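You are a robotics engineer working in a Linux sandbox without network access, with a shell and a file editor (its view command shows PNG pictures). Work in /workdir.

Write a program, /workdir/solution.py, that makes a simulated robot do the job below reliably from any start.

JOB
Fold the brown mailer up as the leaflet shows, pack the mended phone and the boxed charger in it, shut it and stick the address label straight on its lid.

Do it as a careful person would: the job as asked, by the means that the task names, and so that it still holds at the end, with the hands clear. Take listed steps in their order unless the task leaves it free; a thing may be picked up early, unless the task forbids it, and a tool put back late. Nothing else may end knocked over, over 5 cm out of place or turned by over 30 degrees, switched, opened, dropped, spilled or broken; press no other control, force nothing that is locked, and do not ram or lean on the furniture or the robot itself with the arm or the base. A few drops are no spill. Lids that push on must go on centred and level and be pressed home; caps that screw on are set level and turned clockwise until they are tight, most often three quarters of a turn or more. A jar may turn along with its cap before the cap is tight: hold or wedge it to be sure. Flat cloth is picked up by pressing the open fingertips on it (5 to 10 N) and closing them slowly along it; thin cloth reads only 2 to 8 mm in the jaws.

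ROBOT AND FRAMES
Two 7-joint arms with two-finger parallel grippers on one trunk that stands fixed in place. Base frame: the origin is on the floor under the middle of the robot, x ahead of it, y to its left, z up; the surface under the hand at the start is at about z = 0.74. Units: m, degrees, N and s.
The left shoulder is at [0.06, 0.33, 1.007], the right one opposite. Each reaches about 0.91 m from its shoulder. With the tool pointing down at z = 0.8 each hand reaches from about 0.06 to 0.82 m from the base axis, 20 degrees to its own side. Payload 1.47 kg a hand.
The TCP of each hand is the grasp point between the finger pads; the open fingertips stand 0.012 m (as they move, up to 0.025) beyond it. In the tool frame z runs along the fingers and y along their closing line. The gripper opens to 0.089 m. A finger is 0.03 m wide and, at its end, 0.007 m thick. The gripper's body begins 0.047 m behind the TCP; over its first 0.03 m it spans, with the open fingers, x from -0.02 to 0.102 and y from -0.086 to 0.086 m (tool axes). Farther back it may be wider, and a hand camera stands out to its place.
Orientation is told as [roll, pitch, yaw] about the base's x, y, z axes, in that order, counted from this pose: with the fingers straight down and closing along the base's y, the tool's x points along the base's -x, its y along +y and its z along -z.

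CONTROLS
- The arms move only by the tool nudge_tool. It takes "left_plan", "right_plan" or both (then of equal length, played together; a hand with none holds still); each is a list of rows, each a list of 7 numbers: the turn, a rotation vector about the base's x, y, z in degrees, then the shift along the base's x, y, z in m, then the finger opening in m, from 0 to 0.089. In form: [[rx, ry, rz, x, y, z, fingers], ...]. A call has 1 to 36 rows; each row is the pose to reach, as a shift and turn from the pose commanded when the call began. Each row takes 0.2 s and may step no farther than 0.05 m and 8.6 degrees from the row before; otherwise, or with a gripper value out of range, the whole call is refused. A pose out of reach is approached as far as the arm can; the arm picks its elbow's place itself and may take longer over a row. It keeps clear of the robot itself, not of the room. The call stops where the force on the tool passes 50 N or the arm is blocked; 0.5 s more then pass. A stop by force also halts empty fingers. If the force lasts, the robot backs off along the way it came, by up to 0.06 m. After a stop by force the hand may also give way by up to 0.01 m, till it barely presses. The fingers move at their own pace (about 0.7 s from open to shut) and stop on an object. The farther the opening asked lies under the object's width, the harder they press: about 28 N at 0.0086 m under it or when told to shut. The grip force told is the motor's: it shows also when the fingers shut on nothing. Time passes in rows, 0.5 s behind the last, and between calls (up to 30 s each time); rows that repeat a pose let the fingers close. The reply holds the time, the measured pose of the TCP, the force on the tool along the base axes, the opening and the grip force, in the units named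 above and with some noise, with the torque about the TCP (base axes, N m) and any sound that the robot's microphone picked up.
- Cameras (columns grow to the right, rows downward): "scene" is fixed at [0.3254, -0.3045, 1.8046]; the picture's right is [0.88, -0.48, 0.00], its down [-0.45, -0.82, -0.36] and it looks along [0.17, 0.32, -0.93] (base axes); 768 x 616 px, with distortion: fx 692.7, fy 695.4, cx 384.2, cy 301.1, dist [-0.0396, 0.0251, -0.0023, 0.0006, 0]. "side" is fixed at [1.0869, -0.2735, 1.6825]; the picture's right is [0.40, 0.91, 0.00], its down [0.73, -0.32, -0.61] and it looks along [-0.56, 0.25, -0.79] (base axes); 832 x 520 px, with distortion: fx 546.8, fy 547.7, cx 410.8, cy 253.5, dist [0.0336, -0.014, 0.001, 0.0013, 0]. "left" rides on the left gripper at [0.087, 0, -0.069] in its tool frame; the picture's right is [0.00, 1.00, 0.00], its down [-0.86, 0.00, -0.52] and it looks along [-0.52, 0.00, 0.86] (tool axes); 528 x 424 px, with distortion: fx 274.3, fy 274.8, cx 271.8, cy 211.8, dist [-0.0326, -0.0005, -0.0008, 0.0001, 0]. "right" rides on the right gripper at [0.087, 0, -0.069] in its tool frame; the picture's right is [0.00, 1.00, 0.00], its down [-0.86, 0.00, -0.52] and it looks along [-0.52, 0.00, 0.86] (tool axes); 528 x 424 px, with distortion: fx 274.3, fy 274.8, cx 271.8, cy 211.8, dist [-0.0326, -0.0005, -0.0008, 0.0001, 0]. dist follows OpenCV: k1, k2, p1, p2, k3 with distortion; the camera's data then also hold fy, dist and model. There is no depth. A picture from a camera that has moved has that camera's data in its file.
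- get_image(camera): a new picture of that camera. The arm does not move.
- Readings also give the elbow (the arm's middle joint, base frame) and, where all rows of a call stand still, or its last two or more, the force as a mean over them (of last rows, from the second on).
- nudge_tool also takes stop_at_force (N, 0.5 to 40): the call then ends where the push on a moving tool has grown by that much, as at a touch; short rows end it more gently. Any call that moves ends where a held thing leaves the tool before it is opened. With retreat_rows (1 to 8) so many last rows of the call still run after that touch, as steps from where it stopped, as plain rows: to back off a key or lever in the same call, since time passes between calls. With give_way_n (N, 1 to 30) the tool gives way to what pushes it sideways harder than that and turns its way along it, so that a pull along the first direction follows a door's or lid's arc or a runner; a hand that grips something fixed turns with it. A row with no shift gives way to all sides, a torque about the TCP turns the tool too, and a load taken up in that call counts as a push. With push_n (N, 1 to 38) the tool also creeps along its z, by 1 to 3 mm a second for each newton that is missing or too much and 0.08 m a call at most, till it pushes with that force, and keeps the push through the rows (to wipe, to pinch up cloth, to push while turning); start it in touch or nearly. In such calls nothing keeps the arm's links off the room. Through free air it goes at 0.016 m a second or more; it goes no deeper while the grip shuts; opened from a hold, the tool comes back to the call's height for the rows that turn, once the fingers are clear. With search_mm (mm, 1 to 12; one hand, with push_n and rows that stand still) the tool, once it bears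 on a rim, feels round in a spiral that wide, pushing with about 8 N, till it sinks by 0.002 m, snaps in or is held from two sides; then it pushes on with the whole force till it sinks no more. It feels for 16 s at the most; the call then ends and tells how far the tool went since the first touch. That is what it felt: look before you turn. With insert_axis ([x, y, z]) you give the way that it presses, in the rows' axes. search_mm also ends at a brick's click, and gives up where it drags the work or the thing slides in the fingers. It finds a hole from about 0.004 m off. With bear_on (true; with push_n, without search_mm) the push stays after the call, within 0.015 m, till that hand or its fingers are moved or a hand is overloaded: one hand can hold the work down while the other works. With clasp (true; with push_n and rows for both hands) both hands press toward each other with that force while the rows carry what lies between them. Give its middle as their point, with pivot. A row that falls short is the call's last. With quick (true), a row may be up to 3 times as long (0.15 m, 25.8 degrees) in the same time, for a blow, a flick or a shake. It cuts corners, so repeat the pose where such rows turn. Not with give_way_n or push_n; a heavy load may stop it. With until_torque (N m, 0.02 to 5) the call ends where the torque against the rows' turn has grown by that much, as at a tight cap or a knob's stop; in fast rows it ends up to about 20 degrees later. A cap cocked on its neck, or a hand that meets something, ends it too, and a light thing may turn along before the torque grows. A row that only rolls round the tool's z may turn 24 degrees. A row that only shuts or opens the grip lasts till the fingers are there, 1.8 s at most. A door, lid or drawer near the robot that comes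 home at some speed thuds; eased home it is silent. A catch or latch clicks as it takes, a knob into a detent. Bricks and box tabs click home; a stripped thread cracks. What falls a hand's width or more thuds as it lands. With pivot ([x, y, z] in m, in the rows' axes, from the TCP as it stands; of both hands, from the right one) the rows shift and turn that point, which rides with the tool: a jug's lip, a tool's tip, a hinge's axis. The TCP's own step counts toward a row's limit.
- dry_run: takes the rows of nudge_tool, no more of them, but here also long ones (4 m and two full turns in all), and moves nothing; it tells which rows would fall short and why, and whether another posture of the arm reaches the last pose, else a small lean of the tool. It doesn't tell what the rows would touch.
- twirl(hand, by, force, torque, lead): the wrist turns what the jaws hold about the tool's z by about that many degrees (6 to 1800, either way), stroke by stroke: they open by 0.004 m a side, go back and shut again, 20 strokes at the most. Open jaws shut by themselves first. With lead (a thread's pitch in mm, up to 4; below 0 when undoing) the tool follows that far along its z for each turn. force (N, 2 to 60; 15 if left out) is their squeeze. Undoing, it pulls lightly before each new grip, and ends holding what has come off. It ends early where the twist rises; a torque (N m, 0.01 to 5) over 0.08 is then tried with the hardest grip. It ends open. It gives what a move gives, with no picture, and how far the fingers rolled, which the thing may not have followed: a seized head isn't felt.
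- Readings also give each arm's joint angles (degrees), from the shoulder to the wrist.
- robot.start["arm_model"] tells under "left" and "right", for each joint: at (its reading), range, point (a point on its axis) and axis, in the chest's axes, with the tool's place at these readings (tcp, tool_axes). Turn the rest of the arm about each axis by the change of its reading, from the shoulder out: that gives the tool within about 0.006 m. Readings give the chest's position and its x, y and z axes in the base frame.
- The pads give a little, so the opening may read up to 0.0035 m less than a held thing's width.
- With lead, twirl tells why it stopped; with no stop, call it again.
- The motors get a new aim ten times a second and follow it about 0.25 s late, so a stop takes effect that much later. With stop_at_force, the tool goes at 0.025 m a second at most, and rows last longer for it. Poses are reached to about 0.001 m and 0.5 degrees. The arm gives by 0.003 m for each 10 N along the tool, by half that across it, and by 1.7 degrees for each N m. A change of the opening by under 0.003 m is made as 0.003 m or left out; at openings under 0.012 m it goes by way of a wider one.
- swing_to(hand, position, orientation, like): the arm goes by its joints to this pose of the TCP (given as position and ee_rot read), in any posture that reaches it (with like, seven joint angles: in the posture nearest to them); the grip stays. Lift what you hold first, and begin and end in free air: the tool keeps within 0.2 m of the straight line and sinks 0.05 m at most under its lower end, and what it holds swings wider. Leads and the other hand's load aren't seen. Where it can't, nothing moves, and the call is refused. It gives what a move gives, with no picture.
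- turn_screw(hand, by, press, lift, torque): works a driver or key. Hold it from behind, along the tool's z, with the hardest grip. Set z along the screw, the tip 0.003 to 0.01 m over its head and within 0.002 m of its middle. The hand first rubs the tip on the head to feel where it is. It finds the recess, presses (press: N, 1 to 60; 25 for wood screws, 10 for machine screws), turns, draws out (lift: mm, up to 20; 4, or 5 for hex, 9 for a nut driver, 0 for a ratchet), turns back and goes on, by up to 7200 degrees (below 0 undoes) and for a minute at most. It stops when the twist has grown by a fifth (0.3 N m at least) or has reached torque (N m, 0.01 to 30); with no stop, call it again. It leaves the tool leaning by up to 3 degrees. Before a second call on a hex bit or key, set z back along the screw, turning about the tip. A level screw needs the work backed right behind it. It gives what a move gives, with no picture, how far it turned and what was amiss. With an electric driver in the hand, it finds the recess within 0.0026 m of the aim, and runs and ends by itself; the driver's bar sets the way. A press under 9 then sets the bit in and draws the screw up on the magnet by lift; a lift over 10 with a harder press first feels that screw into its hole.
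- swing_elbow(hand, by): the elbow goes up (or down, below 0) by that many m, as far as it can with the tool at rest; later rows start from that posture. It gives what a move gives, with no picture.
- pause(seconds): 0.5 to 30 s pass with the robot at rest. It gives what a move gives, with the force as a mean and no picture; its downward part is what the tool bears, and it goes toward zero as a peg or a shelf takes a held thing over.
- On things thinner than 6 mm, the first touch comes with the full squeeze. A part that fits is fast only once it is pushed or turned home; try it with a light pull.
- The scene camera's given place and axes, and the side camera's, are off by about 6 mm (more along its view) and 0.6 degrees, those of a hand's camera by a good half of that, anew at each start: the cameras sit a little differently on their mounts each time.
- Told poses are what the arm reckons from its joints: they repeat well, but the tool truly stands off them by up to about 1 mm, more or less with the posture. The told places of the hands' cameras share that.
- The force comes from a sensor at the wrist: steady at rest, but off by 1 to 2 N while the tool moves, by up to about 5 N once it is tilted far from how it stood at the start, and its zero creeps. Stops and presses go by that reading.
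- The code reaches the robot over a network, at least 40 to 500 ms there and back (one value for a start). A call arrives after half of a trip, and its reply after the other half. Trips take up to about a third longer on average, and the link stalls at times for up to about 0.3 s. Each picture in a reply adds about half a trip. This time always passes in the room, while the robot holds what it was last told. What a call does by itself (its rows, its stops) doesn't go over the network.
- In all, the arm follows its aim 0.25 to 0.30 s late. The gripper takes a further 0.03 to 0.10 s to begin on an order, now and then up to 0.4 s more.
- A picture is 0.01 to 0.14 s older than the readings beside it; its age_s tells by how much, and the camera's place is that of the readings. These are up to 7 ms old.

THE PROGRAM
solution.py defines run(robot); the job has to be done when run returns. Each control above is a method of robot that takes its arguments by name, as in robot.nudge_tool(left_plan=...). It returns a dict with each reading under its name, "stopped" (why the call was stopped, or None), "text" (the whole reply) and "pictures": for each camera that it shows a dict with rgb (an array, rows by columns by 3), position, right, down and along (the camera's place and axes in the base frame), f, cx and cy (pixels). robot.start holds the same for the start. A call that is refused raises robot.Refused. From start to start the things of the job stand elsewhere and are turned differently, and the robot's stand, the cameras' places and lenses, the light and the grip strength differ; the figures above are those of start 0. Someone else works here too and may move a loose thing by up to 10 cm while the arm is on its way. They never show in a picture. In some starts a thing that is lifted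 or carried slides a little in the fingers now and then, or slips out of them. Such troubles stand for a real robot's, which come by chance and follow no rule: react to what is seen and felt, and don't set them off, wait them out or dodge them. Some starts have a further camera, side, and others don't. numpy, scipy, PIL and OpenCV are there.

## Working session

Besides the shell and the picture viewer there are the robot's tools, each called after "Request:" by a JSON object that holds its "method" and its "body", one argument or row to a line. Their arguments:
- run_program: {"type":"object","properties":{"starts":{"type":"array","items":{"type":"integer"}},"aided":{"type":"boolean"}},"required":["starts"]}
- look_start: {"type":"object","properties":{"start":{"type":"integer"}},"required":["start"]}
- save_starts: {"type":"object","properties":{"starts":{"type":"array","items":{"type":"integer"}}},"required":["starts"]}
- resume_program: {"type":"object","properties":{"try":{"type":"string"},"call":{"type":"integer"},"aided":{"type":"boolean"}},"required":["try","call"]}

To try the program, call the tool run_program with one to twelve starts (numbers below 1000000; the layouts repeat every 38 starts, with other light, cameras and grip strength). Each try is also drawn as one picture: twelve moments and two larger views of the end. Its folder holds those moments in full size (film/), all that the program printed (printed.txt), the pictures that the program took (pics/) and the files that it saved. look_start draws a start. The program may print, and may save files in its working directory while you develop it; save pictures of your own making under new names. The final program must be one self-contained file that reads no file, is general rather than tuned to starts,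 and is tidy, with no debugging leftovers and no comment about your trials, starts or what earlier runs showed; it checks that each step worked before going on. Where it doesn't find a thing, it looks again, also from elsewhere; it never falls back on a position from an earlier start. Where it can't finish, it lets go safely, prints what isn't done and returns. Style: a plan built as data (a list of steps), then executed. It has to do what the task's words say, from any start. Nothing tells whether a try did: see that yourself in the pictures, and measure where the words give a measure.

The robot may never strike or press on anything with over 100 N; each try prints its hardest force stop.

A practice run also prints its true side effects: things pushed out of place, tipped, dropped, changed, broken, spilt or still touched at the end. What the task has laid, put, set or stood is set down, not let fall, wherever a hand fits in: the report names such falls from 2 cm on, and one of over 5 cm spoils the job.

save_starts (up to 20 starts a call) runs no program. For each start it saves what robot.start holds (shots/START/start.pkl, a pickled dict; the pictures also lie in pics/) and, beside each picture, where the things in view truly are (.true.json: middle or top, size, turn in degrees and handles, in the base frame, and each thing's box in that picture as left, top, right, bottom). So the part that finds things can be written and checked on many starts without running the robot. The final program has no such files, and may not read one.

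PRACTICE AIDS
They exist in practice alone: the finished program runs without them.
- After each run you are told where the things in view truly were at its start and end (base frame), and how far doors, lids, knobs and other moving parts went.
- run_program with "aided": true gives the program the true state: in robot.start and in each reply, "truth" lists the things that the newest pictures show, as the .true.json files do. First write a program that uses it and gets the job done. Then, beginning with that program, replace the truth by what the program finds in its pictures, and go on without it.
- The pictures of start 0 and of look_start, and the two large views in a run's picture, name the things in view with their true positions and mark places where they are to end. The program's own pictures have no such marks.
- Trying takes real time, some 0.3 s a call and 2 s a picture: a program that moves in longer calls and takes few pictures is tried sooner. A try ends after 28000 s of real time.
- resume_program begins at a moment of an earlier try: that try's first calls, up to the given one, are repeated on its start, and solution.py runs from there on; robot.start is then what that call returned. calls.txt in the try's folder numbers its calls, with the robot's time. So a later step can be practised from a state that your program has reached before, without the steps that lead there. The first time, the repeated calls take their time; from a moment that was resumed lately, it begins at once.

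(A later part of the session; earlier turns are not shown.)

Request:
{"method": "run_program", "body": {
  "starts": [5],
  "aided": true
}}

```text
start 5: the program ran to its end; ended at 180 s after 83 calls; force stops 0; side effects: none; picture: runs/022_start5/film.png
truly, at the start (base frame, m): brown mailer middle [0.543, 0.072, 0.741], turned -89.0 degrees; mended phone middle [0.687, -0.282, 0.754], turned 139.0 degrees; brown mailer inside top [0.547, 0.072, 0.743], turned -89.0 degrees; boxed charger middle [0.764, -0.194, 0.756], turned 139.0 degrees; address label middle [0.672, 0.381, 0.815], turned -55.0 degrees; brown mailer left front ear middle [0.461, 0.183, 0.741], turned to -0.0 degrees (shut 90.0, open 0.0); brown mailer front wall middle [0.461, 0.071, 0.741], turned to 0.0 degrees (shut 90.0, open 0.0); brown mailer left outer wall middle [0.541, 0.196, 0.741], turned to -0.0 degrees (shut 90.0, open 0.0); brown mailer left wall top middle [0.541, 0.229, 0.741], turned to -0.0 degrees (shut 90.0, open 0.0); brown mailer left inner wall middle [0.54, 0.262, 0.741], turned to -0.0 degrees (shut 90.0, open 0.0); brown mailer left back ear middle [0.622, 0.185, 0.741], turned to 0.0 degrees (shut 90.0, open 0.0); brown mailer right front ear middle [0.463, -0.042, 0.741], turned to -0.0 degrees (shut 90.0, open 0.0); brown mailer back wall middle [0.625, 0.073, 0.741], turned to -0.0 degrees (shut 90.0, open 0.0); brown mailer right outer wall middle [0.544, -0.052, 0.741], turned to -0.0 degrees (shut 90.0, open 0.0); brown mailer right wall top middle [0.544, -0.086, 0.741], turned to -0.0 degrees (shut 90.0, open 0.0); brown mailer left lid wing middle [0.704, 0.178, 0.741], turned to 0.0 degrees (shut 90.0, open 0.0)
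truly, at the end (base frame, m): brown mailer middle [0.511, 0.005, 0.741], turned -91.0 degrees; mended phone middle [0.687, -0.282, 0.754], turned 139.0 degrees; brown mailer inside top [0.515, 0.005, 0.743], turned -91.0 degrees; boxed charger middle [0.764, -0.194, 0.756], turned 139.0 degrees; address label middle [0.672, 0.381, 0.815], turned -55.0 degrees; brown mailer front wall middle [0.447, 0.006, 0.769], turned to 65.9 degrees (shut 90.0, open 0.0); brown mailer right inner wall middle [0.507, -0.186, 0.742], turned to -0.0 degrees (shut 90.0, open 0.0); brown mailer left front ear middle [0.468, 0.106, 0.776], turned to 62.7 degrees (shut 90.0, open 0.0); brown mailer right wall top middle [0.507, -0.153, 0.742], turned to 0.3 degrees (shut 90.0, open 0.0); brown mailer back wall middle [0.573, 0.003, 0.77], turned to 69.9 degrees (shut 90.0, open 0.0); brown mailer left back ear middle [0.556, 0.105, 0.775], turned to 59.4 degrees (shut 90.0, open 0.0); brown mailer right outer wall middle [0.508, -0.119, 0.742], turned to 0.0 degrees (shut 90.0, open 0.0); brown mailer left outer wall middle [0.514, 0.129, 0.742], turned to 0.0 degrees (shut 90.0, open 0.0); brown mailer right front ear middle [0.464, -0.094, 0.776], turned to 65.3 degrees (shut 90.0, open 0.0); brown mailer right back ear middle [0.552, -0.098, 0.775], turned to 57.3 degrees (shut 90.0, open 0.0); brown mailer lid middle [0.601, 0.003, 0.846], turned to -0.6 degrees (shut 90.0, open 0.0)
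truly, parts that move: brown mailer left front ear turns from 90 (shut) to 0 (open) degrees: -0 at the start, -0 to 123.3 on the way, 62.7 at the end; brown mailer front wall turns from 90 (shut) to 0 (open) degrees: 0 at the start, 0 to 130.7 on the way, 65.9 at the end; brown mailer left outer wall turns from 90 (shut) to 0 (open) degrees: -0 at the start, -0 to 0.1 on the way, 0 at the end; brown mailer left wall top turns from 90 (shut) to 0 (open) degrees: -0 at the start, -0 to 0.3 on the way, 0.3 at the end; brown mailer left inner wall turns from 90 (shut) to 0 (open) degrees: -0 at the start, -0 to -0 on the way, -0 at the end; brown mailer left back ear turns from 90 (shut) to 0 (open) degrees: 0 at the start, 0 to 117 on the way, 59.4 at the end; brown mailer right front ear turns from 90 (shut) to 0 (open) degrees: -0 at the start, -0 to 128 on the way, 65.3 at the end; brown mailer back wall turns from 90 (shut) to 0 (open) degrees: -0 at the start, -0 to 133.9 on the way, 69.9 at the end
## drag [0.543, 0.072, 0.741] -89.0 0 
dragged | l -26 53 3 F0.2 2.0 6.0 o0.0 | r -26 -194 3 F1.1 1.7 5.8 o0.0
## drag [0.509, 0.014, 0.742] -90.0 0 
dragged | l 10 111 3 F0.5 2.2 6.8 o0.0 | r 8 -137 3 F1.9 1.6 5.7 o0.0
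## drag [0.501, 0.003, 0.742] -90.0 0 
hold | l -164 -30 35 F0.2 -0.1 0.0 o0.0 | r 96 -29 4 F-7.2 -3.5 22.3 o0.0
## held [0.502, 0.004, 0.742] -90.0 0 
   J [  32   16   37  141  -88   49 -128] [ 17  54  14  70   0  68 -64]
raised | l 69 -29 137 F-3.1 0.6 0.9 o0.0 | r 97 -28 4 F-3.8 -2.7 21.2 o0.0
   J [  18   20   25  117  -82   34 -164] [ 17  54  14  70   0  69 -64]
## laid [0.5, 0.003, 0.742] -90.0 0 B=41
hold | l -26 -21 8 F-5.1 6.6 22.8 o0.0 | r 190 -104 200 F-0.2 -0.2 0.0 o0.0
## held [0.502, 0.002, 0.741] -90.0 0 B=41
   J [  26   29   27  129 -110   49 -125] [ 24  46  -8  51   6  83 108]
130 | l -27 -20 8 F-4.2 5.1 21.7 o0.0 | r -39 -104 94 F0.5 0.3 0.7 o0.0
## bent [0.502, 0.001, 0.741] -90.0 0 B=133 lid=6 rw=2
## free [0.502, 0.001, 0.741] -90.0 0 B=70
hold | l -165 45 56 F0.2 -0.1 -0.1 o0.0 | r 18 -48 3 F-5.7 -4.6 21.2 o0.0
## held [0.502, 0.003, 0.741] -90.0 0 B=69
   J [  27   -1   35  154  -88   39 -129] [  21   30   11  112   -9   38 -132]
130 | l -20 43 36 F-1.7 -1.0 3.6 o0.0 | r 20 -49 3 F-2.1 -1.9 21.1 o0.0
## bent [0.507, 0.005, 0.741] -92.0 0 F=130 B=68
## free [0.507, 0.005, 0.741] -92.0 0 F=71 B=68
hold | l -80 170 170 F0.2 -0.2 0.2 o0.0 | r -9 -28 3 F-4.9 -3.8 20.4 o0.0
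## held [0.507, 0.005, 0.741] -92.0 0 F=71 B=68
   J [ 12  18 -10 142  78  60 -50] [  23   30   13  114  -10   37 -127]
ear | l -21 80 28 F0.6 0.8 0.7 o0.0 | r -9 -28 3 F-4.0 -3.1 19.7 o0.0
## front ear [0.507, 0.006, 0.741] -92.0 0 F=73 B=68 lfe=123
ear | l 22 79 29 F0.5 0.9 0.7 o0.0 | r -8 -28 3 F-2.9 -3.1 19.0 o0.0
## back ear [0.508, 0.005, 0.741] -93.0 0 F=67 B=76 lfe=63 lbe=117 lw=15
## ears [0.509, 0.005, 0.741] -93.0 0 F=67 B=69 lfe=63 lbe=60
hold | l -9 29 3 F-5.5 5.0 20.5 o0.0 | r -80 -170 170 F0.0 -0.2 -0.1 o0.0
## held [0.509, 0.004, 0.741] -93.0 0 F=67 B=69 lfe=63 lbe=60 lw=15
   J [  31   28    3  115   -2   36 -137] [ 20  16 -14 145  86  58 -51]
ear | l -8 29 3 F-4.6 3.2 20.7 o0.0 | r -21 -79 29 F0.3 -1.2 0.4 o0.0
## front ear [0.511, 0.004, 0.741] -92.0 0 F=72 B=69 lfe=63 rfe=128 lbe=60
ear | l -7 30 3 F-3.0 3.1 19.9 o0.0 | r 21 -79 29 F0.1 -1.5 0.5 o0.0
## back ear [0.512, 0.004, 0.741] -91.0 0 F=66 B=77 lfe=63 rfe=65 lbe=59 rbe=113 rw=14
## ears [0.512, 0.004, 0.741] -91.0 0 F=66 B=70 lfe=63 rfe=65 lbe=59 rbe=57
```

```bash
cd /workdir; ls; ls dev runs
```

```text
dev
pics
runs
shots
solution.py
start0
dev:
base.py
e1.py
e10.py
e2.py
e3.py
e3b.py
e4.py
e5.py
e6.py
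e7.py
e8.py
e9.py
edge0.py
edges.json
geo.py
kin.py
lay.py
leaf.png
lib.py
m.png
mo.py
mont.py
o.py
o2.py
s1.py
summ.py
t1.py

runs:
003_start6
004_start5
005_start5
006_start5
007_start5
008_start5
009_start5
010_start5
011_start5
012_start5
013_start5
014_start5
015_start5
016_start5
017_start5
018_start5
019_start5
020_start5
021_start5
022_start5
```

```bash
cd /workdir; cat dev/mo.py; cat dev/s1.py
```

```text
import numpy as np, cv2, time
from collections import namedtuple
from scipy.spatial.transform import Rotation as Rot
TABLE=740.0
X,Y,Z=np.eye(3)
DOWN=np.diag([-1.,1.,-1.])
HAND={1:'left',-1:'right'}
def rot(axis,deg): return Rot.from_rotvec(np.asarray(axis,float)*np.radians(deg)).as_matrix()
def cosd(a): return np.cos(np.radians(a))
def sind(a): return np.sin(np.radians(a))
def tip_reach(g): return np.interp(g,[0,4,15,30,50,70,89],[24.1,24.5,25.2,24.8,22.9,18.7,12.3])
# pose vector: tip x,y,z (mm), yaw, lean toward x, lean toward y (deg), opening (mm)
def attitude(q): return rot([-q[5],q[4],0],1)@rot(Z,q[3])@DOWN
def tcp(q):
    R=attitude(q); return q[:3]-R[:,2]*tip_reach(q[6]),R
def angle(A,B): return np.degrees(Rot.from_matrix(A@B.T).magnitude())
def pose_like(q,tip,R):
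    q=q.copy(); q[:3]=tip; u=-R[:,2]
    q[4:6]=u[:2]/max(np.hypot(*u[:2]),1e-9)*np.degrees(np.arccos(np.clip(u[2],-1,1)))
    M=rot([-q[5],q[4],0],-1)@R@DOWN; q[3]+=(np.degrees(np.arctan2(M[1,0],M[0,0]))-q[3]+180)%360-180
    return q
def turned(q,about,axis,deg):
    M=rot(axis,deg); return pose_like(q,about+M@(q[:3]-about),M@attitude(q))
class Frame:
    def __init__(s,x,y,yaw): s.o=np.array([x,y,TABLE]); s.yaw=yaw; s.R=rot(Z,yaw)
    def p(s,u): return s.o+np.asarray(u,float)@s.R.T
    def inv(s,p): return (np.asarray(p)-s.o)@s.R
    def pose(s,side,at,yaw=0,lean=(0,0),grip=0,off=(0,0,0)):
        """given for the left hand; mirrored for side -1.  off: tool point that is put at 'at'"""
        l=s.R[:2,:2]@[lean[0],side*lean[1]]
        q=np.array([0,0,0,180+side*(yaw-180)+s.yaw,*l,grip],float)
        q[:3]=s.p([at[0],side*at[1],at[2]])-attitude(q)@[off[0],side*off[1],off[2]]
        return q
class Arms:
    def __init__(s,robot):
        s.r=robot; s.now=robot.start; s.q={}; s.aim={}; s.F=None
        for h in HAND:
            s.q[h]=np.zeros(7); p,R=s.measured(h); j=s.now[HAND[h]+'_joint angles']
            s.q[h][6]=min(89,1000*s.now[HAND[h]+'_opening'])
            s.q[h][6]*=s.q[h][6]>4; s.q[h][3]=s.guess_yaw(h); s.sync(h)
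    def guess_yaw(s,h):
        j=s.now[HAND[h]+'_joint angles']; p,R=s.measured(h)
        az=np.degrees(np.arctan2(p[1]-330*h,p[0]-60))
        return 180+az+h*(j[6]+j[4]*cosd(j[5]))
    def measured(s,h): return 1000*np.array(s.now[HAND[h]+'_position']),Rot.from_euler('xyz',s.now[HAND[h]+'_ee_rot'],degrees=True).as_matrix()@DOWN
    def opening(s,h): return 1000*s.now[HAND[h]+'_opening']
    def force(s,h): return np.array(s.now[HAND[h]+'_ft_force'])
    def tip(s,h):
        p,R=s.measured(h); return p+R[:,2]*tip_reach(s.opening(h))
    def sync(s,h):
        p,R=s.aim[h]=s.measured(h); s.q[h]=pose_like(s.q[h],p+R[:,2]*tip_reach(s.q[h][6]),R)
    def move(s,ways,step=40,turn=7.5,hold=0,**kw):
        n=max(map(len,ways.values())); cur={h:s.q[h] for h in ways}; rows=[]
        for i in range(n):
            to={h:np.array(w[min(i,len(w)-1)],float) for h,w in ways.items()}
            need=max(max(np.linalg.norm(tcp(to[h])[0]-tcp(cur[h])[0])/step,np.linalg.norm(to[h][3:6]-cur[h][3:6])/turn) for h in ways)
            k=max(1,int(np.ceil(need-1e-6)))
            rows+=[{h:cur[h]+(to[h]-cur[h])*j/k for h in ways} for j in range(1,k+1)]; cur=to
        rows+=[rows[-1]]*hold
        while rows:
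            n=next((i for i,r in enumerate(rows[:36]) if any(angle(attitude(r[h]),s.aim[h][1])>170 for h in ways)),36)
            part,rows=rows[:n],rows[n:]; plans={}
            for h in ways:
                p0,R0=s.aim[h]
                plans[HAND[h]+'_plan']=[[*np.degrees(Rot.from_matrix(tcp(r[h])[1]@R0.T).as_rotvec()).tolist(),*((tcp(r[h])[0]-p0)/1000).tolist(),float(np.clip(r[h][6],0,89))/1000] for r in part]
            s.now=s.r.nudge_tool(**plans,**kw)
            for h in ways: s.q[h]=part[-1][h]; s.aim[h]=tcp(s.q[h])
            notes=[l for l in s.now['text'].split('\n') if not l.startswith(('clock','left_','right_','chest','left joints','right joints','stopped in row','stops so far'))]
            if notes: print('  note:',str(notes)[:400])
            short=any('short' in l for l in notes)
            if s.now['stopped'] or short or 'push_n' in kw:
                for h in ways: s.sync(h)
                if s.now['stopped'] or short:
                    if s.now['stopped'] and 'as was asked' not in s.now['stopped']: print('  stopped:',s.now['stopped'][:200])
                    return False
        return True
    def shifted(s,h,d=(0,0,0),grip=None):
        q=s.q[h].copy(); q[:3]+=d
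        if grip is not None: q[6]=grip
        return q
    def reach(s,h,way,**kw):
        s.move({h:way},hold=1,**kw); s.sync(h)
    def press(s,h,q,force=20):
        hover=q.copy(); hover[2]+=4
        s.reach(h,[hover]); s.move({h:[s.shifted(h)]},hold=6,push_n=force,bear_on=True,insert_axis=[0,0,-1])
    def lift(s,h,by=30):
        s.move({h:[s.shifted(h,(0,0,by))]},step=15,hold=1); s.sync(h)
    def look(s,cam):
        s.img=s.r.get_image(camera=cam); return s.img['pictures'][cam]
    def rep(s,tag=''):
        print(tag,*['| %s %.0f %.0f %.0f F%.1f %.1f %.1f o%.1f'%(HAND[h][0],*s.F.inv(s.tip(h)),*s.force(h),s.opening(h)) for h in HAND])
    def joints(s): print('   J',*[np.round(s.now[HAND[h]+'_joint angles']).astype(int) for h in HAND])
def lowest(q):
    c=np.array([[x,sy*(q[6]/2+y),0] for x in(-15,15) for sy in(-1,1) for y in(0,6.5)])
    return (c@attitude(q).T)[:,2].min()
def on(q,z):
    q=q.copy(); q[2]=TABLE+z-lowest(q); return q
def up(q,d):
    q=q.copy(); q[2]+=d; return q
def at_z(q,z):
    q=q.copy(); q[2]=TABLE+z; return q
def things(r): return {t['name']:t for t in r.get('truth',[])}
SH={'front wall':'F','back wall':'B','lid':'lid','tuck flap':'tuck','left front ear':'lfe','right front ear':'rfe','left back ear':'lbe','right back ear':'rbe','left outer wall':'lo','left wall top':'lt','left inner wall':'li','right outer wall':'ro','right wall top':'rt','right inner wall':'ri','left lid wing':'lw','right lid wing':'rw'}
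def true_frame(T):
    m=T['brown mailer']; yaw=m['yaw']+90
    pts=[(T['brown mailer '+k]['pivot'][:2],v) for k,v in (('left outer wall',(0,.0933)),('right outer wall',(0,-.0933)),('front wall',(-.0515,0)),('back wall',(.0515,0))) if 'brown mailer '+k in T]+[(m['centre'][:2],(0,0))]
    A=np.array([p for p,_ in pts]); B=np.array([v for _,v in pts])
    if np.ptp(B,axis=0).max()>0.15:
        a=A-A.mean(0); c=B-B.mean(0); yaw=np.degrees(np.arctan2((c[:,0]*a[:,1]-c[:,1]*a[:,0]).sum(),(a*c).sum()))
    o=1000*(A.mean(0)-rot(Z,yaw)[:2,:2]@B.mean(0))
    return Frame(o[0],o[1],yaw)
def state(a,tag='',cams=('side',),frame=True):
    T={}
    for c in cams:
        a.look(c); T.update(things(a.img))
    m=T.get('brown mailer',{})
    if frame and m: a.F=true_frame(T)
    a.A={v:T['brown mailer '+k]['now'] for k,v in SH.items() if 'brown mailer '+k in T}; a.T=T
    if tag: print('##',tag,m.get('centre'),m.get('yaw'),m.get('tilt'),' '.join('%s=%.0f'%kv for kv in a.A.items() if abs(kv[1])>1.5))
    return a.F
W=Frame(0,0,0)
def park(a,yaws):
    a.move({h:[at_z(a.q[h],260),W.pose(h,(420,230,260),yaws[h])] for h in yaws},hold=1)
    for h in yaws: a.sync(h)
def drag(a,goal):
    for i in range(3):
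        F=state(a,'drag')
        if np.hypot(*(F.o-goal.o)[:2])<5 and abs(F.yaw-goal.yaw)<1.5: break
        def P(F,h):
            q=F.pose(h,(20,125,3),180,grip=0); q[3]-=F.yaw*0; return q
        a.move({h:[up(P(F,h),60),up(P(F,h),4)] for h in HAND},hold=1)
        a.move({h:[a.shifted(h)] for h in HAND},hold=4,push_n=6)
        n=int(max(np.hypot(*(F.o-goal.o)[:2]),abs(F.yaw-goal.yaw)*2.2)/6)+1
        def Q(t,h):
            q=P(Frame(*(F.o+(goal.o-F.o)*t)[:2],F.yaw+(goal.yaw-F.yaw)*t),h); q[2]=a.q[h][2]; return q
        a.move({h:[Q(t,h) for t in np.linspace(0,1.0,n+1)[1:]] for h in HAND},hold=1,push_n=6); a.rep('dragged')
        a.move({h:[a.shifted(h,(0,0,60))] for h in HAND},hold=1)
        for h in HAND: a.sync(h)
def arc(c,r,angles,sign=1,n=0):
    """points at r from the crease c=(u,z); angle 0 along sign*u; n outward of the panel"""
    return [(c[0]+sign*(r*cosd(t)+n*sind(t)),c[1]+r*sind(t)-n*cosd(t)) for t in angles]

def raise_base(a):
    F=a.F
    hold=on(F.pose(-1,(95,30,3),90,(15,5)),3)
    S=lambda u,z,yaw=-90:a.F.pose(1,(u,-30,z),yaw,(-45,0),off=(0,6.5,0))
    a.move({-1:[up(hold,150),up(hold,150),up(hold,20)],1:[F.pose(1,(-60,60,150),60),S(-130,100,0),S(-160,40)]})
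    a.press(-1,hold,22); a.rep('hold'); state(a,'held'); a.joints()
    a.reach(1,[S(-130,-35)]); a.move({1:[S(-90,-35)]},hold=1)
    a.move({1:[S(*p) for p in arc((51.5,1.5),142,np.arange(0,101,4),-1,1.5)]},step=15,hold=1); a.rep('raised'); a.joints()
    a.move({1:[S(*p) for p in arc((51.5,1.5),142,np.arange(100,29,-6),-1,1.5)]+[S(-150,90)]},step=20)
def lay_base(a):
    a.lift(-1,30)
    P=lambda u,z:a.F.pose(-1,(u,30,z),90)
    a.move({-1:[P(110,150)]+[P(*p) for p in arc((51.5,1.5),85,np.arange(75,4,-5),-1,-8)]},step=20,hold=1); a.lift(-1,40); state(a,'laid')
def bend_back(a):
    F=a.F
    hold=on(F.pose(1,(-28,-20,3),-90,(-50,0)),3)
    a.move({-1:[at_z(a.q[-1],230),F.pose(-1,(60,104,230),180),F.pose(-1,(190,104,200),270)],1:[a.q[1],a.q[1],up(hold,40)]})
    a.press(1,hold,22); a.rep('hold'); F=state(a,'held'); a.joints()
    def P(b): return F.pose(-1,(65.5+151*cosd(b),104,151*sind(b)-np.interp(b,(50,90),(32,17))) if b<90 else (59.5+134*cosd(b),104,134*sind(b)+1.5),270)
    a.reach(-1,[F.pose(-1,(195,104,65),270)])
    a.move({-1:[P(b) for b in np.arange(41,139,4)]},step=15,hold=1); a.rep('130'); state(a,'bent',frame=False)
    for i in range(2): a.move({-1:[P(b) for b in (130,115,100,90,100,115,130,137)]},step=20,hold=1)
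    a.move({-1:[P(b) for b in np.arange(130,59,-10)]+[up(P(60),150)]}); state(a,'free')
def fold_front(a):
    F=a.F
    a.lift(1,25)
    hold=on(F.pose(-1,(15,50,3),10),3)
    S=lambda u,z:a.F.pose(1,(u,45,z),-90,(-45,0),off=(0,6.5,0))
    a.move({1:[S(-160,60)],-1:[at_z(a.q[-1],260),F.pose(-1,(0,100,260),120),F.pose(-1,(-10,50,200),10),up(hold,20)]})
    a.press(-1,hold,22); a.rep('hold'); F=state(a,'held'); a.joints()
    a.reach(1,[S(-130,-35)]); a.move({1:[S(-90,-35),S(-90,10),S(-100,14)]},step=12)
    A=lambda angles:[S(*p) for p in arc((-51.5,1.5),50,angles,-1,2)]
    a.move({1:A(np.arange(25,140,6))},step=12,hold=1); a.rep('130'); state(a,'bent',frame=False)
    for i in range(2): a.move({1:A([125,110,95,110,125,138])},step=20,hold=1)
    a.move({1:A([125,110,95,80])+[S(-110,70),S(-120,130)]}); state(a,'free')
    a.move({1:[F.pose(1,(-120,80,170),0,(-45,0)),F.pose(1,(-80,150,170),90),F.pose(1,(-80,170,170),180)]})
    a.lift(-1,30)
def fold_ears(a,h):
    F=a.F
    hold=on(F.pose(-h,(-12,30,3),10),3)
    E=lambda k,du,v,z=28:a.F.pose(h,(k*(57-du),v,z),195,(0,55))
    a.move({h:[at_z(a.q[h],170),F.pose(h,(-80,170,170),180)],-h:[at_z(a.q[-h],170),F.pose(-h,(-70,150,170),a.q[-h][3]*-h+180*(1+h)),F.pose(-h,(-50,100,170),10),up(hold,120),up(hold,20)]})
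    a.press(-h,hold,20); a.rep('hold'); F=state(a,'held')
    path=[(-30,122),(0,120),(15,108),(30,98),(36,90),(36,79),(36,95),(36,79),(36,100),(36,135)]
    a.reach(h,[E(-1,-35,150,110),E(-1,-35,122)]); a.joints()
    a.move({h:[E(-1,*p) for p in path[:6]]},step=10,hold=1); a.rep('ear'); state(a,'front ear',frame=False)
    a.move({h:[E(-1,*p) for p in path[6:]]+[E(1,0,165,30),E(1,-35,165),E(1,-35,122)]},step=20)
    a.move({h:[E(1,*p) for p in path[:6]]},step=10,hold=1); a.rep('ear'); state(a,'back ear',frame=False)
    a.move({h:[E(1,*p) for p in path[6:]]+[E(1,60,170,60)]},step=20); state(a,'ears')
    a.lift(-h,30)
def run(robot):
    a=Arms(robot)
    park(a,{1:180,-1:180}); drag(a,Frame(430+67,0,0))
    raise_base(a); lay_base(a); bend_back(a); fold_front(a); fold_ears(a,1); fold_ears(a,-1)
```

```bash
cd /workdir; cat runs/022_start5/printed.txt | tail -50; tail -15 runs/022_start5/calls.txt; ls runs/022_start5 runs/022_start5/pics | tail -50; cat dev/lib.py dev/lay.py dev/kin.py dev/mont.py
```

```text
## drag [0.543, 0.072, 0.741] -89.0 0 
dragged | l -26 53 3 F0.2 2.0 6.0 o0.0 | r -26 -194 3 F1.1 1.7 5.8 o0.0
## drag [0.509, 0.014, 0.742] -90.0 0 
dragged | l 10 111 3 F0.5 2.2 6.8 o0.0 | r 8 -137 3 F1.9 1.6 5.7 o0.0
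## drag [0.501, 0.003, 0.742] -90.0 0 
hold | l -164 -30 35 F0.2 -0.1 0.0 o0.0 | r 96 -29 4 F-7.2 -3.5 22.3 o0.0
## held [0.502, 0.004, 0.742] -90.0 0 
   J [  32   16   37  141  -88   49 -128] [ 17  54  14  70   0  68 -64]
raised | l 69 -29 137 F-3.1 0.6 0.9 o0.0 | r 97 -28 4 F-3.8 -2.7 21.2 o0.0
   J [  18   20   25  117  -82   34 -164] [ 17  54  14  70   0  69 -64]
## laid [0.5, 0.003, 0.742] -90.0 0 B=41
hold | l -26 -21 8 F-5.1 6.6 22.8 o0.0 | r 190 -104 200 F-0.2 -0.2 0.0 o0.0
## held [0.502, 0.002, 0.741] -90.0 0 B=41
   J [  26   29   27  129 -110   49 -125] [ 24  46  -8  51   6  83 108]
130 | l -27 -20 8 F-4.2 5.1 21.7 o0.0 | r -39 -104 94 F0.5 0.3 0.7 o0.0
## bent [0.502, 0.001, 0.741] -90.0 0 B=133 lid=6 rw=2
## free [0.502, 0.001, 0.741] -90.0 0 B=70
hold | l -165 45 56 F0.2 -0.1 -0.1 o0.0 | r 18 -48 3 F-5.7 -4.6 21.2 o0.0
## held [0.502, 0.003, 0.741] -90.0 0 B=69
   J [  27   -1   35  154  -88   39 -129] [  21   30   11  112   -9   38 -132]
130 | l -20 43 36 F-1.7 -1.0 3.6 o0.0 | r 20 -49 3 F-2.1 -1.9 21.1 o0.0
## bent [0.507, 0.005, 0.741] -92.0 0 F=130 B=68
## free [0.507, 0.005, 0.741] -92.0 0 F=71 B=68
hold | l -80 170 170 F0.2 -0.2 0.2 o0.0 | r -9 -28 3 F-4.9 -3.8 20.4 o0.0
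## held [0.507, 0.005, 0.741] -92.0 0 F=71 B=68
   J [ 12  18 -10 142  78  60 -50] [  23   30   13  114  -10   37 -127]
ear | l -21 80 28 F0.6 0.8 0.7 o0.0 | r -9 -28 3 F-4.0 -3.1 19.7 o0.0
## front ear [0.507, 0.006, 0.741] -92.0 0 F=73 B=68 lfe=123
ear | l 22 79 29 F0.5 0.9 0.7 o0.0 | r -8 -28 3 F-2.9 -3.1 19.0 o0.0
## back ear [0.508, 0.005, 0.741] -93.0 0 F=67 B=76 lfe=63 lbe=117 lw=15
## ears [0.509, 0.005, 0.741] -93.0 0 F=67 B=69 lfe=63 lbe=60
hold | l -9 29 3 F-5.5 5.0 20.5 o0.0 | r -80 -170 170 F0.0 -0.2 -0.1 o0.0
## held [0.509, 0.004, 0.741] -93.0 0 F=67 B=69 lfe=63 lbe=60 lw=15
   J [  31   28    3  115   -2   36 -137] [ 20  16 -14 145  86  58 -51]
ear | l -8 29 3 F-4.6 3.2 20.7 o0.0 | r -21 -79 29 F0.3 -1.2 0.4 o0.0
## front ear [0.511, 0.004, 0.741] -92.0 0 F=72 B=69 lfe=63 rfe=128 lbe=60
ear | l -7 30 3 F-3.0 3.1 19.9 o0.0 | r 21 -79 29 F0.1 -1.5 0.5 o0.0
## back ear [0.512, 0.004, 0.741] -91.0 0 F=66 B=77 lfe=63 rfe=65 lbe=59 rbe=113 rw=14
## ears [0.512, 0.004, 0.741] -91.0 0 F=66 B=70 lfe=63 rfe=65 lbe=59 rbe=57
69 152.3 s nudge_tool
70 157.7 s nudge_tool
71 159.9 s nudge_tool
72 160.9 s nudge_tool
73 162.8 s nudge_tool
74 162.9 s get_image
75 165.9 s nudge_tool
76 169.1 s nudge_tool
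77 169.1 s get_image
78 172.9 s nudge_tool
79 176.1 s nudge_tool
80 176.1 s get_image
81 178.7 s nudge_tool
82 178.7 s get_image
83 179.9 s nudge_tool
printed.txt
solution.py

runs/022_start5/pics:
000_left.json
000_left.png
000_right.json
000_right.png
000_scene.json
000_scene.png
000_side.json
000_side.png
004_side.json
004_side.png
010_side.json
010_side.png
017_side.json
017_side.png
024_side.json
024_side.png
035_side.json
035_side.png
041_side.json
041_side.png
046_side.json
046_side.png
051_side.json
051_side.png
059_side.json
059_side.png
064_side.json
064_side.png
069_side.json
069_side.png
078_side.json
078_side.png
082_side.json
082_side.png
085_side.json
085_side.png
088_side.json
088_side.png
096_side.json
096_side.png
100_side.json
100_side.png
103_side.json
103_side.png
106_side.json
106_side.png
import json,glob,pickle,numpy as np,cv2
def truth(s):
    T={}
    for f in glob.glob(f'/workdir/shots/{s}/pics/*.true.json'):
        for t in json.load(open(f))['things']: T[t['name']]=t
    return T
def start(s): return pickle.load(open(f'/workdir/shots/{s}/start.pkl','rb'))
def loadpic(p):
    d=json.load(open(p.replace('.png','.json')))
    d={k:(np.array(v) if isinstance(v,list) else v) for k,v in d.items()}
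    d['rgb']=cv2.imread(p)[:,:,::-1].copy(); return d
def project(pic,P):
    P=np.asarray(P,float); d=P-np.asarray(pic['position'])
    z=d@np.asarray(pic['along']); x=d@np.asarray(pic['right'])/z; y=d@np.asarray(pic['down'])/z
    k1,k2,p1,p2,k3=pic.get('dist',[0]*5); r2=x*x+y*y; g=1+k1*r2+k2*r2*r2+k3*r2**3
    xd=x*g+2*p1*x*y+p2*(r2+2*x*x); yd=y*g+p1*(r2+2*y*y)+2*p2*x*y
    return np.stack([pic['f']*xd+pic['cx'],pic.get('fy',pic['f'])*yd+pic['cy']],-1)
def ortho(pic,c,yaw,z,ur,vr,res):
    # image: up = +u (mailer x), left = +v
    u=np.arange(ur[1],ur[0],-res); v=np.arange(vr[1],vr[0],-res)
    U,V=np.meshgrid(u,v,indexing='ij'); cs,sn=np.cos(yaw),np.sin(yaw)
    P=np.stack([c[0]+U*cs-V*sn,c[1]+U*sn+V*cs,np.full_like(U,z)],-1)
    px=project(pic,P).astype(np.float32)
    return cv2.remap(pic['rgb'],px[...,0],px[...,1],cv2.INTER_CUBIC)
import sys; sys.path.insert(0,'dev')
from lib import *
E=json.load(open('dev/edges.json')); E={int(k):0.28+0.05*round((v-0.28)/0.05) for k,v in E.items()}
for s in (9,18,20,28,30): E[s]=0.28
def rect(c,size,yaw):
    a=np.radians(yaw); R=np.array([[np.cos(a),-np.sin(a)],[np.sin(a),np.cos(a)]])
    return np.array(c[:2])+np.array([[1,1],[1,-1],[-1,-1],[-1,1]])*np.array(size[:2])/2@R.T
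half=np.array([[-112.5,0],[-112.5,113],[-100,135],[-54,135],[-54,93],[-51.5,93],[-51.5,161],[-46,161],[-46,221],[46,221],[46,161],[51.5,161],[51.5,93],[54,93],[54,135],[100,135],[112,113],[112,84],[150,125],[180,136],[212,136],[212,77],[267,77],[267,0]])/1000
OUT=np.vstack([half,half[::-1]*[1,-1]])
def blank(x,y,yaw):
    a=np.radians(yaw); R=np.array([[np.cos(a),-np.sin(a)],[np.sin(a),np.cos(a)]]); return OUT@R.T+[x,y]
if __name__=='__main__':
  ims=[]
  for s in range(38):
    T=truth(s); m=T['brown mailer']; im=np.full((260,400,3),255,np.uint8)
    px=lambda P:np.stack([200-P[:,1]/0.003,260-(P[:,0]-0.15)/0.003],1).astype(np.int32)
    cv2.polylines(im,[px(blank(*m['centre'][:2],m['yaw']+90))],True,(0,80,160),1)
    ys=[]
    for n,col in(('label feeder',(0,0,0)),('yellow job board',(0,180,200)),('address label',(0,0,255)),('mended phone',(160,160,0)),('boxed charger',(0,120,255))):
        if n in T:
            P=rect(T[n]['centre'],T[n]['size'],T[n]['yaw']); cv2.polylines(im,[px(P)],True,col,1)
            if n in('label feeder','yellow job board','address label'): ys.append((n[:6],np.round([P[:,0].min()-E[s],P[:,0].max()-E[s],P[:,1].min(),P[:,1].max()],2).tolist()))
    cv2.polylines(im,[px(np.array([[E[s],-1],[E[s],1]]))],False,(100,100,100),1)
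    cv2.putText(im,str(s),(4,20),0,0.6,(255,0,0),2); cv2.rectangle(im,(0,0),(399,259),(200,200,200))
    print(s,round(E[s],2),m['centre'][1],ys)
    ims.append(im)
  ims+=[ims[0]*0]*2
  cv2.imwrite('dev/m.png',np.vstack([np.hstack(ims[i*5:i*5+5]) for i in range(8)]))
import sys; sys.path.insert(0,'/workdir/dev')
from lib import *
from scipy.spatial.transform import Rotation as Rot
AM=start(5)['arm_model']
def fk(h,q):
    m=AM[h]; R=np.eye(3); t=np.zeros(3); ax=[];pt=[]
    for i in range(7):
        a=np.array(m['axis'][i]); a/=np.linalg.norm(a); p=np.array(m['point'][i])
        ax.append(R@a); pt.append(R@p+t)
        Ri=Rot.from_rotvec(a*np.radians(q[i]-m['at'][i])).as_matrix(); t=R@(p-Ri@p)+t; R=R@Ri
    o=np.array([0,0,1.007])
    return R@np.array(m['tcp'])+t+o,R@np.array(m['tool_axes']).T,np.array(ax),np.array(pt)+o
RANGE=np.array(AM['left']['range'])
def ik(h,p,R,q,it=60):
    q=np.array(q,float)
    for _ in range(it):
        pp,RR,ax,pt=fk(h,q); e=np.r_[p-pp,0.2*Rot.from_matrix(R@RR.T).as_rotvec()]
        if np.abs(e).max()<2e-4: break
        J=np.vstack([np.cross(ax,pp-pt).T,0.2*ax.T])
        w=np.clip((RANGE[:,1]-q)*(q-RANGE[:,0])/1500,0.02,1); Jw=J*w
        d=w*(Jw.T@np.linalg.solve(Jw@Jw.T+1e-4*np.eye(6),e)); d*=min(1,0.3/np.abs(d).max())
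        q=np.clip(q+np.degrees(d),RANGE[:,0],RANGE[:,1])
    return q,np.linalg.norm(e)
def best(h,p,R,n=6):
    sg=1 if h=='left' else -1; out=[]
    az=np.degrees(np.arctan2(p[1]-0.33*sg,p[0]-0.06))*(-sg)
    for j7 in(0,-120,120):
        q,e=ik(h,p,R,[az,20,0,70,0,50,j7]); out.append((round(e,3),np.abs(q[[2,4,6]]).max(),q))
    out.sort(key=lambda x:x[:2]); return out[0][2],out[0][0]
import sys,cv2,glob,numpy as np
sys.path.insert(0,'/workdir/dev')
from lib import *
# usage: mont.py run idx... ; crops around the box
run=glob.glob('/workdir/runs/%s_*'%sys.argv[1])[0]; fs=sorted(glob.glob(run+'/pics/*.png')); ims=[]
for i in sys.argv[2:]:
    f=fs[int(i)]; p=loadpic(f); im=p['rgb'][:,:,::-1]
    if 'side' in f or 'scene' in f:
        c=project(p,[0.5,0,0.8]).astype(int); x,y=max(0,c[0]-150),max(0,c[1]-120); im=im[y:y+240,x:x+300]
    im=cv2.resize(im,(600,480),interpolation=cv2.INTER_CUBIC); cv2.putText(im,f.split('/')[-1],(5,20),0,0.6,(0,255,255),2); ims.append(im)
n=3 if len(ims)>4 or len(ims)==3 else 2
ims+=[ims[0]*0]*(-len(ims)%n)
cv2.imwrite('/workdir/dev/m.png',np.vstack([np.hstack(ims[i:i+n]) for i in range(0,len(ims),n)]))
```

View /workdir/start0/pics/000_scene.png

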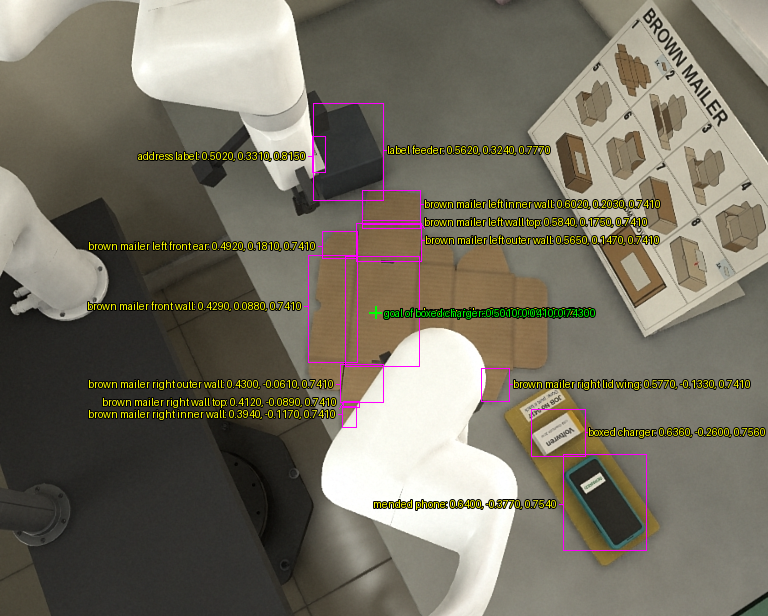

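View /workdir/dev/leaf.png

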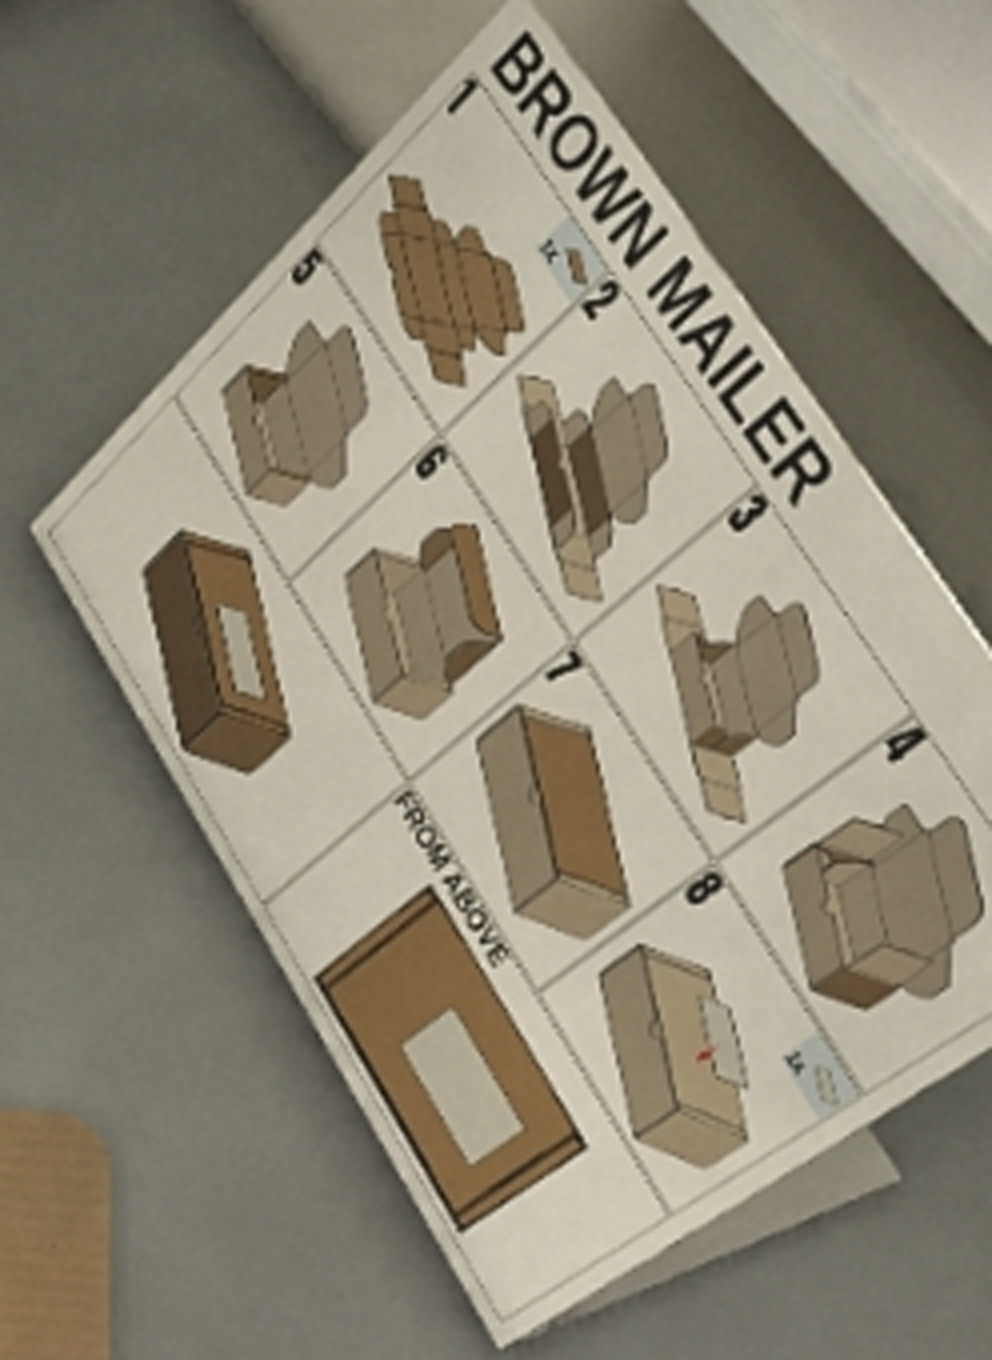

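```bash
cd /workdir; ls runs/022_start5 | head; ls runs/022_start5/film; python3 dev/mont.py 022 -1 -2 -3 -4
```

```text
calls.txt
film
film.png
pics
printed.txt
solution.py
00_0s.png
01_11s.png
02_27s.png
03_42s.png
04_54s.png
05_67s.png
06_90s.png
07_101s.png
08_118s.png
09_135s.png
10_169s.png
11_180s.png
```

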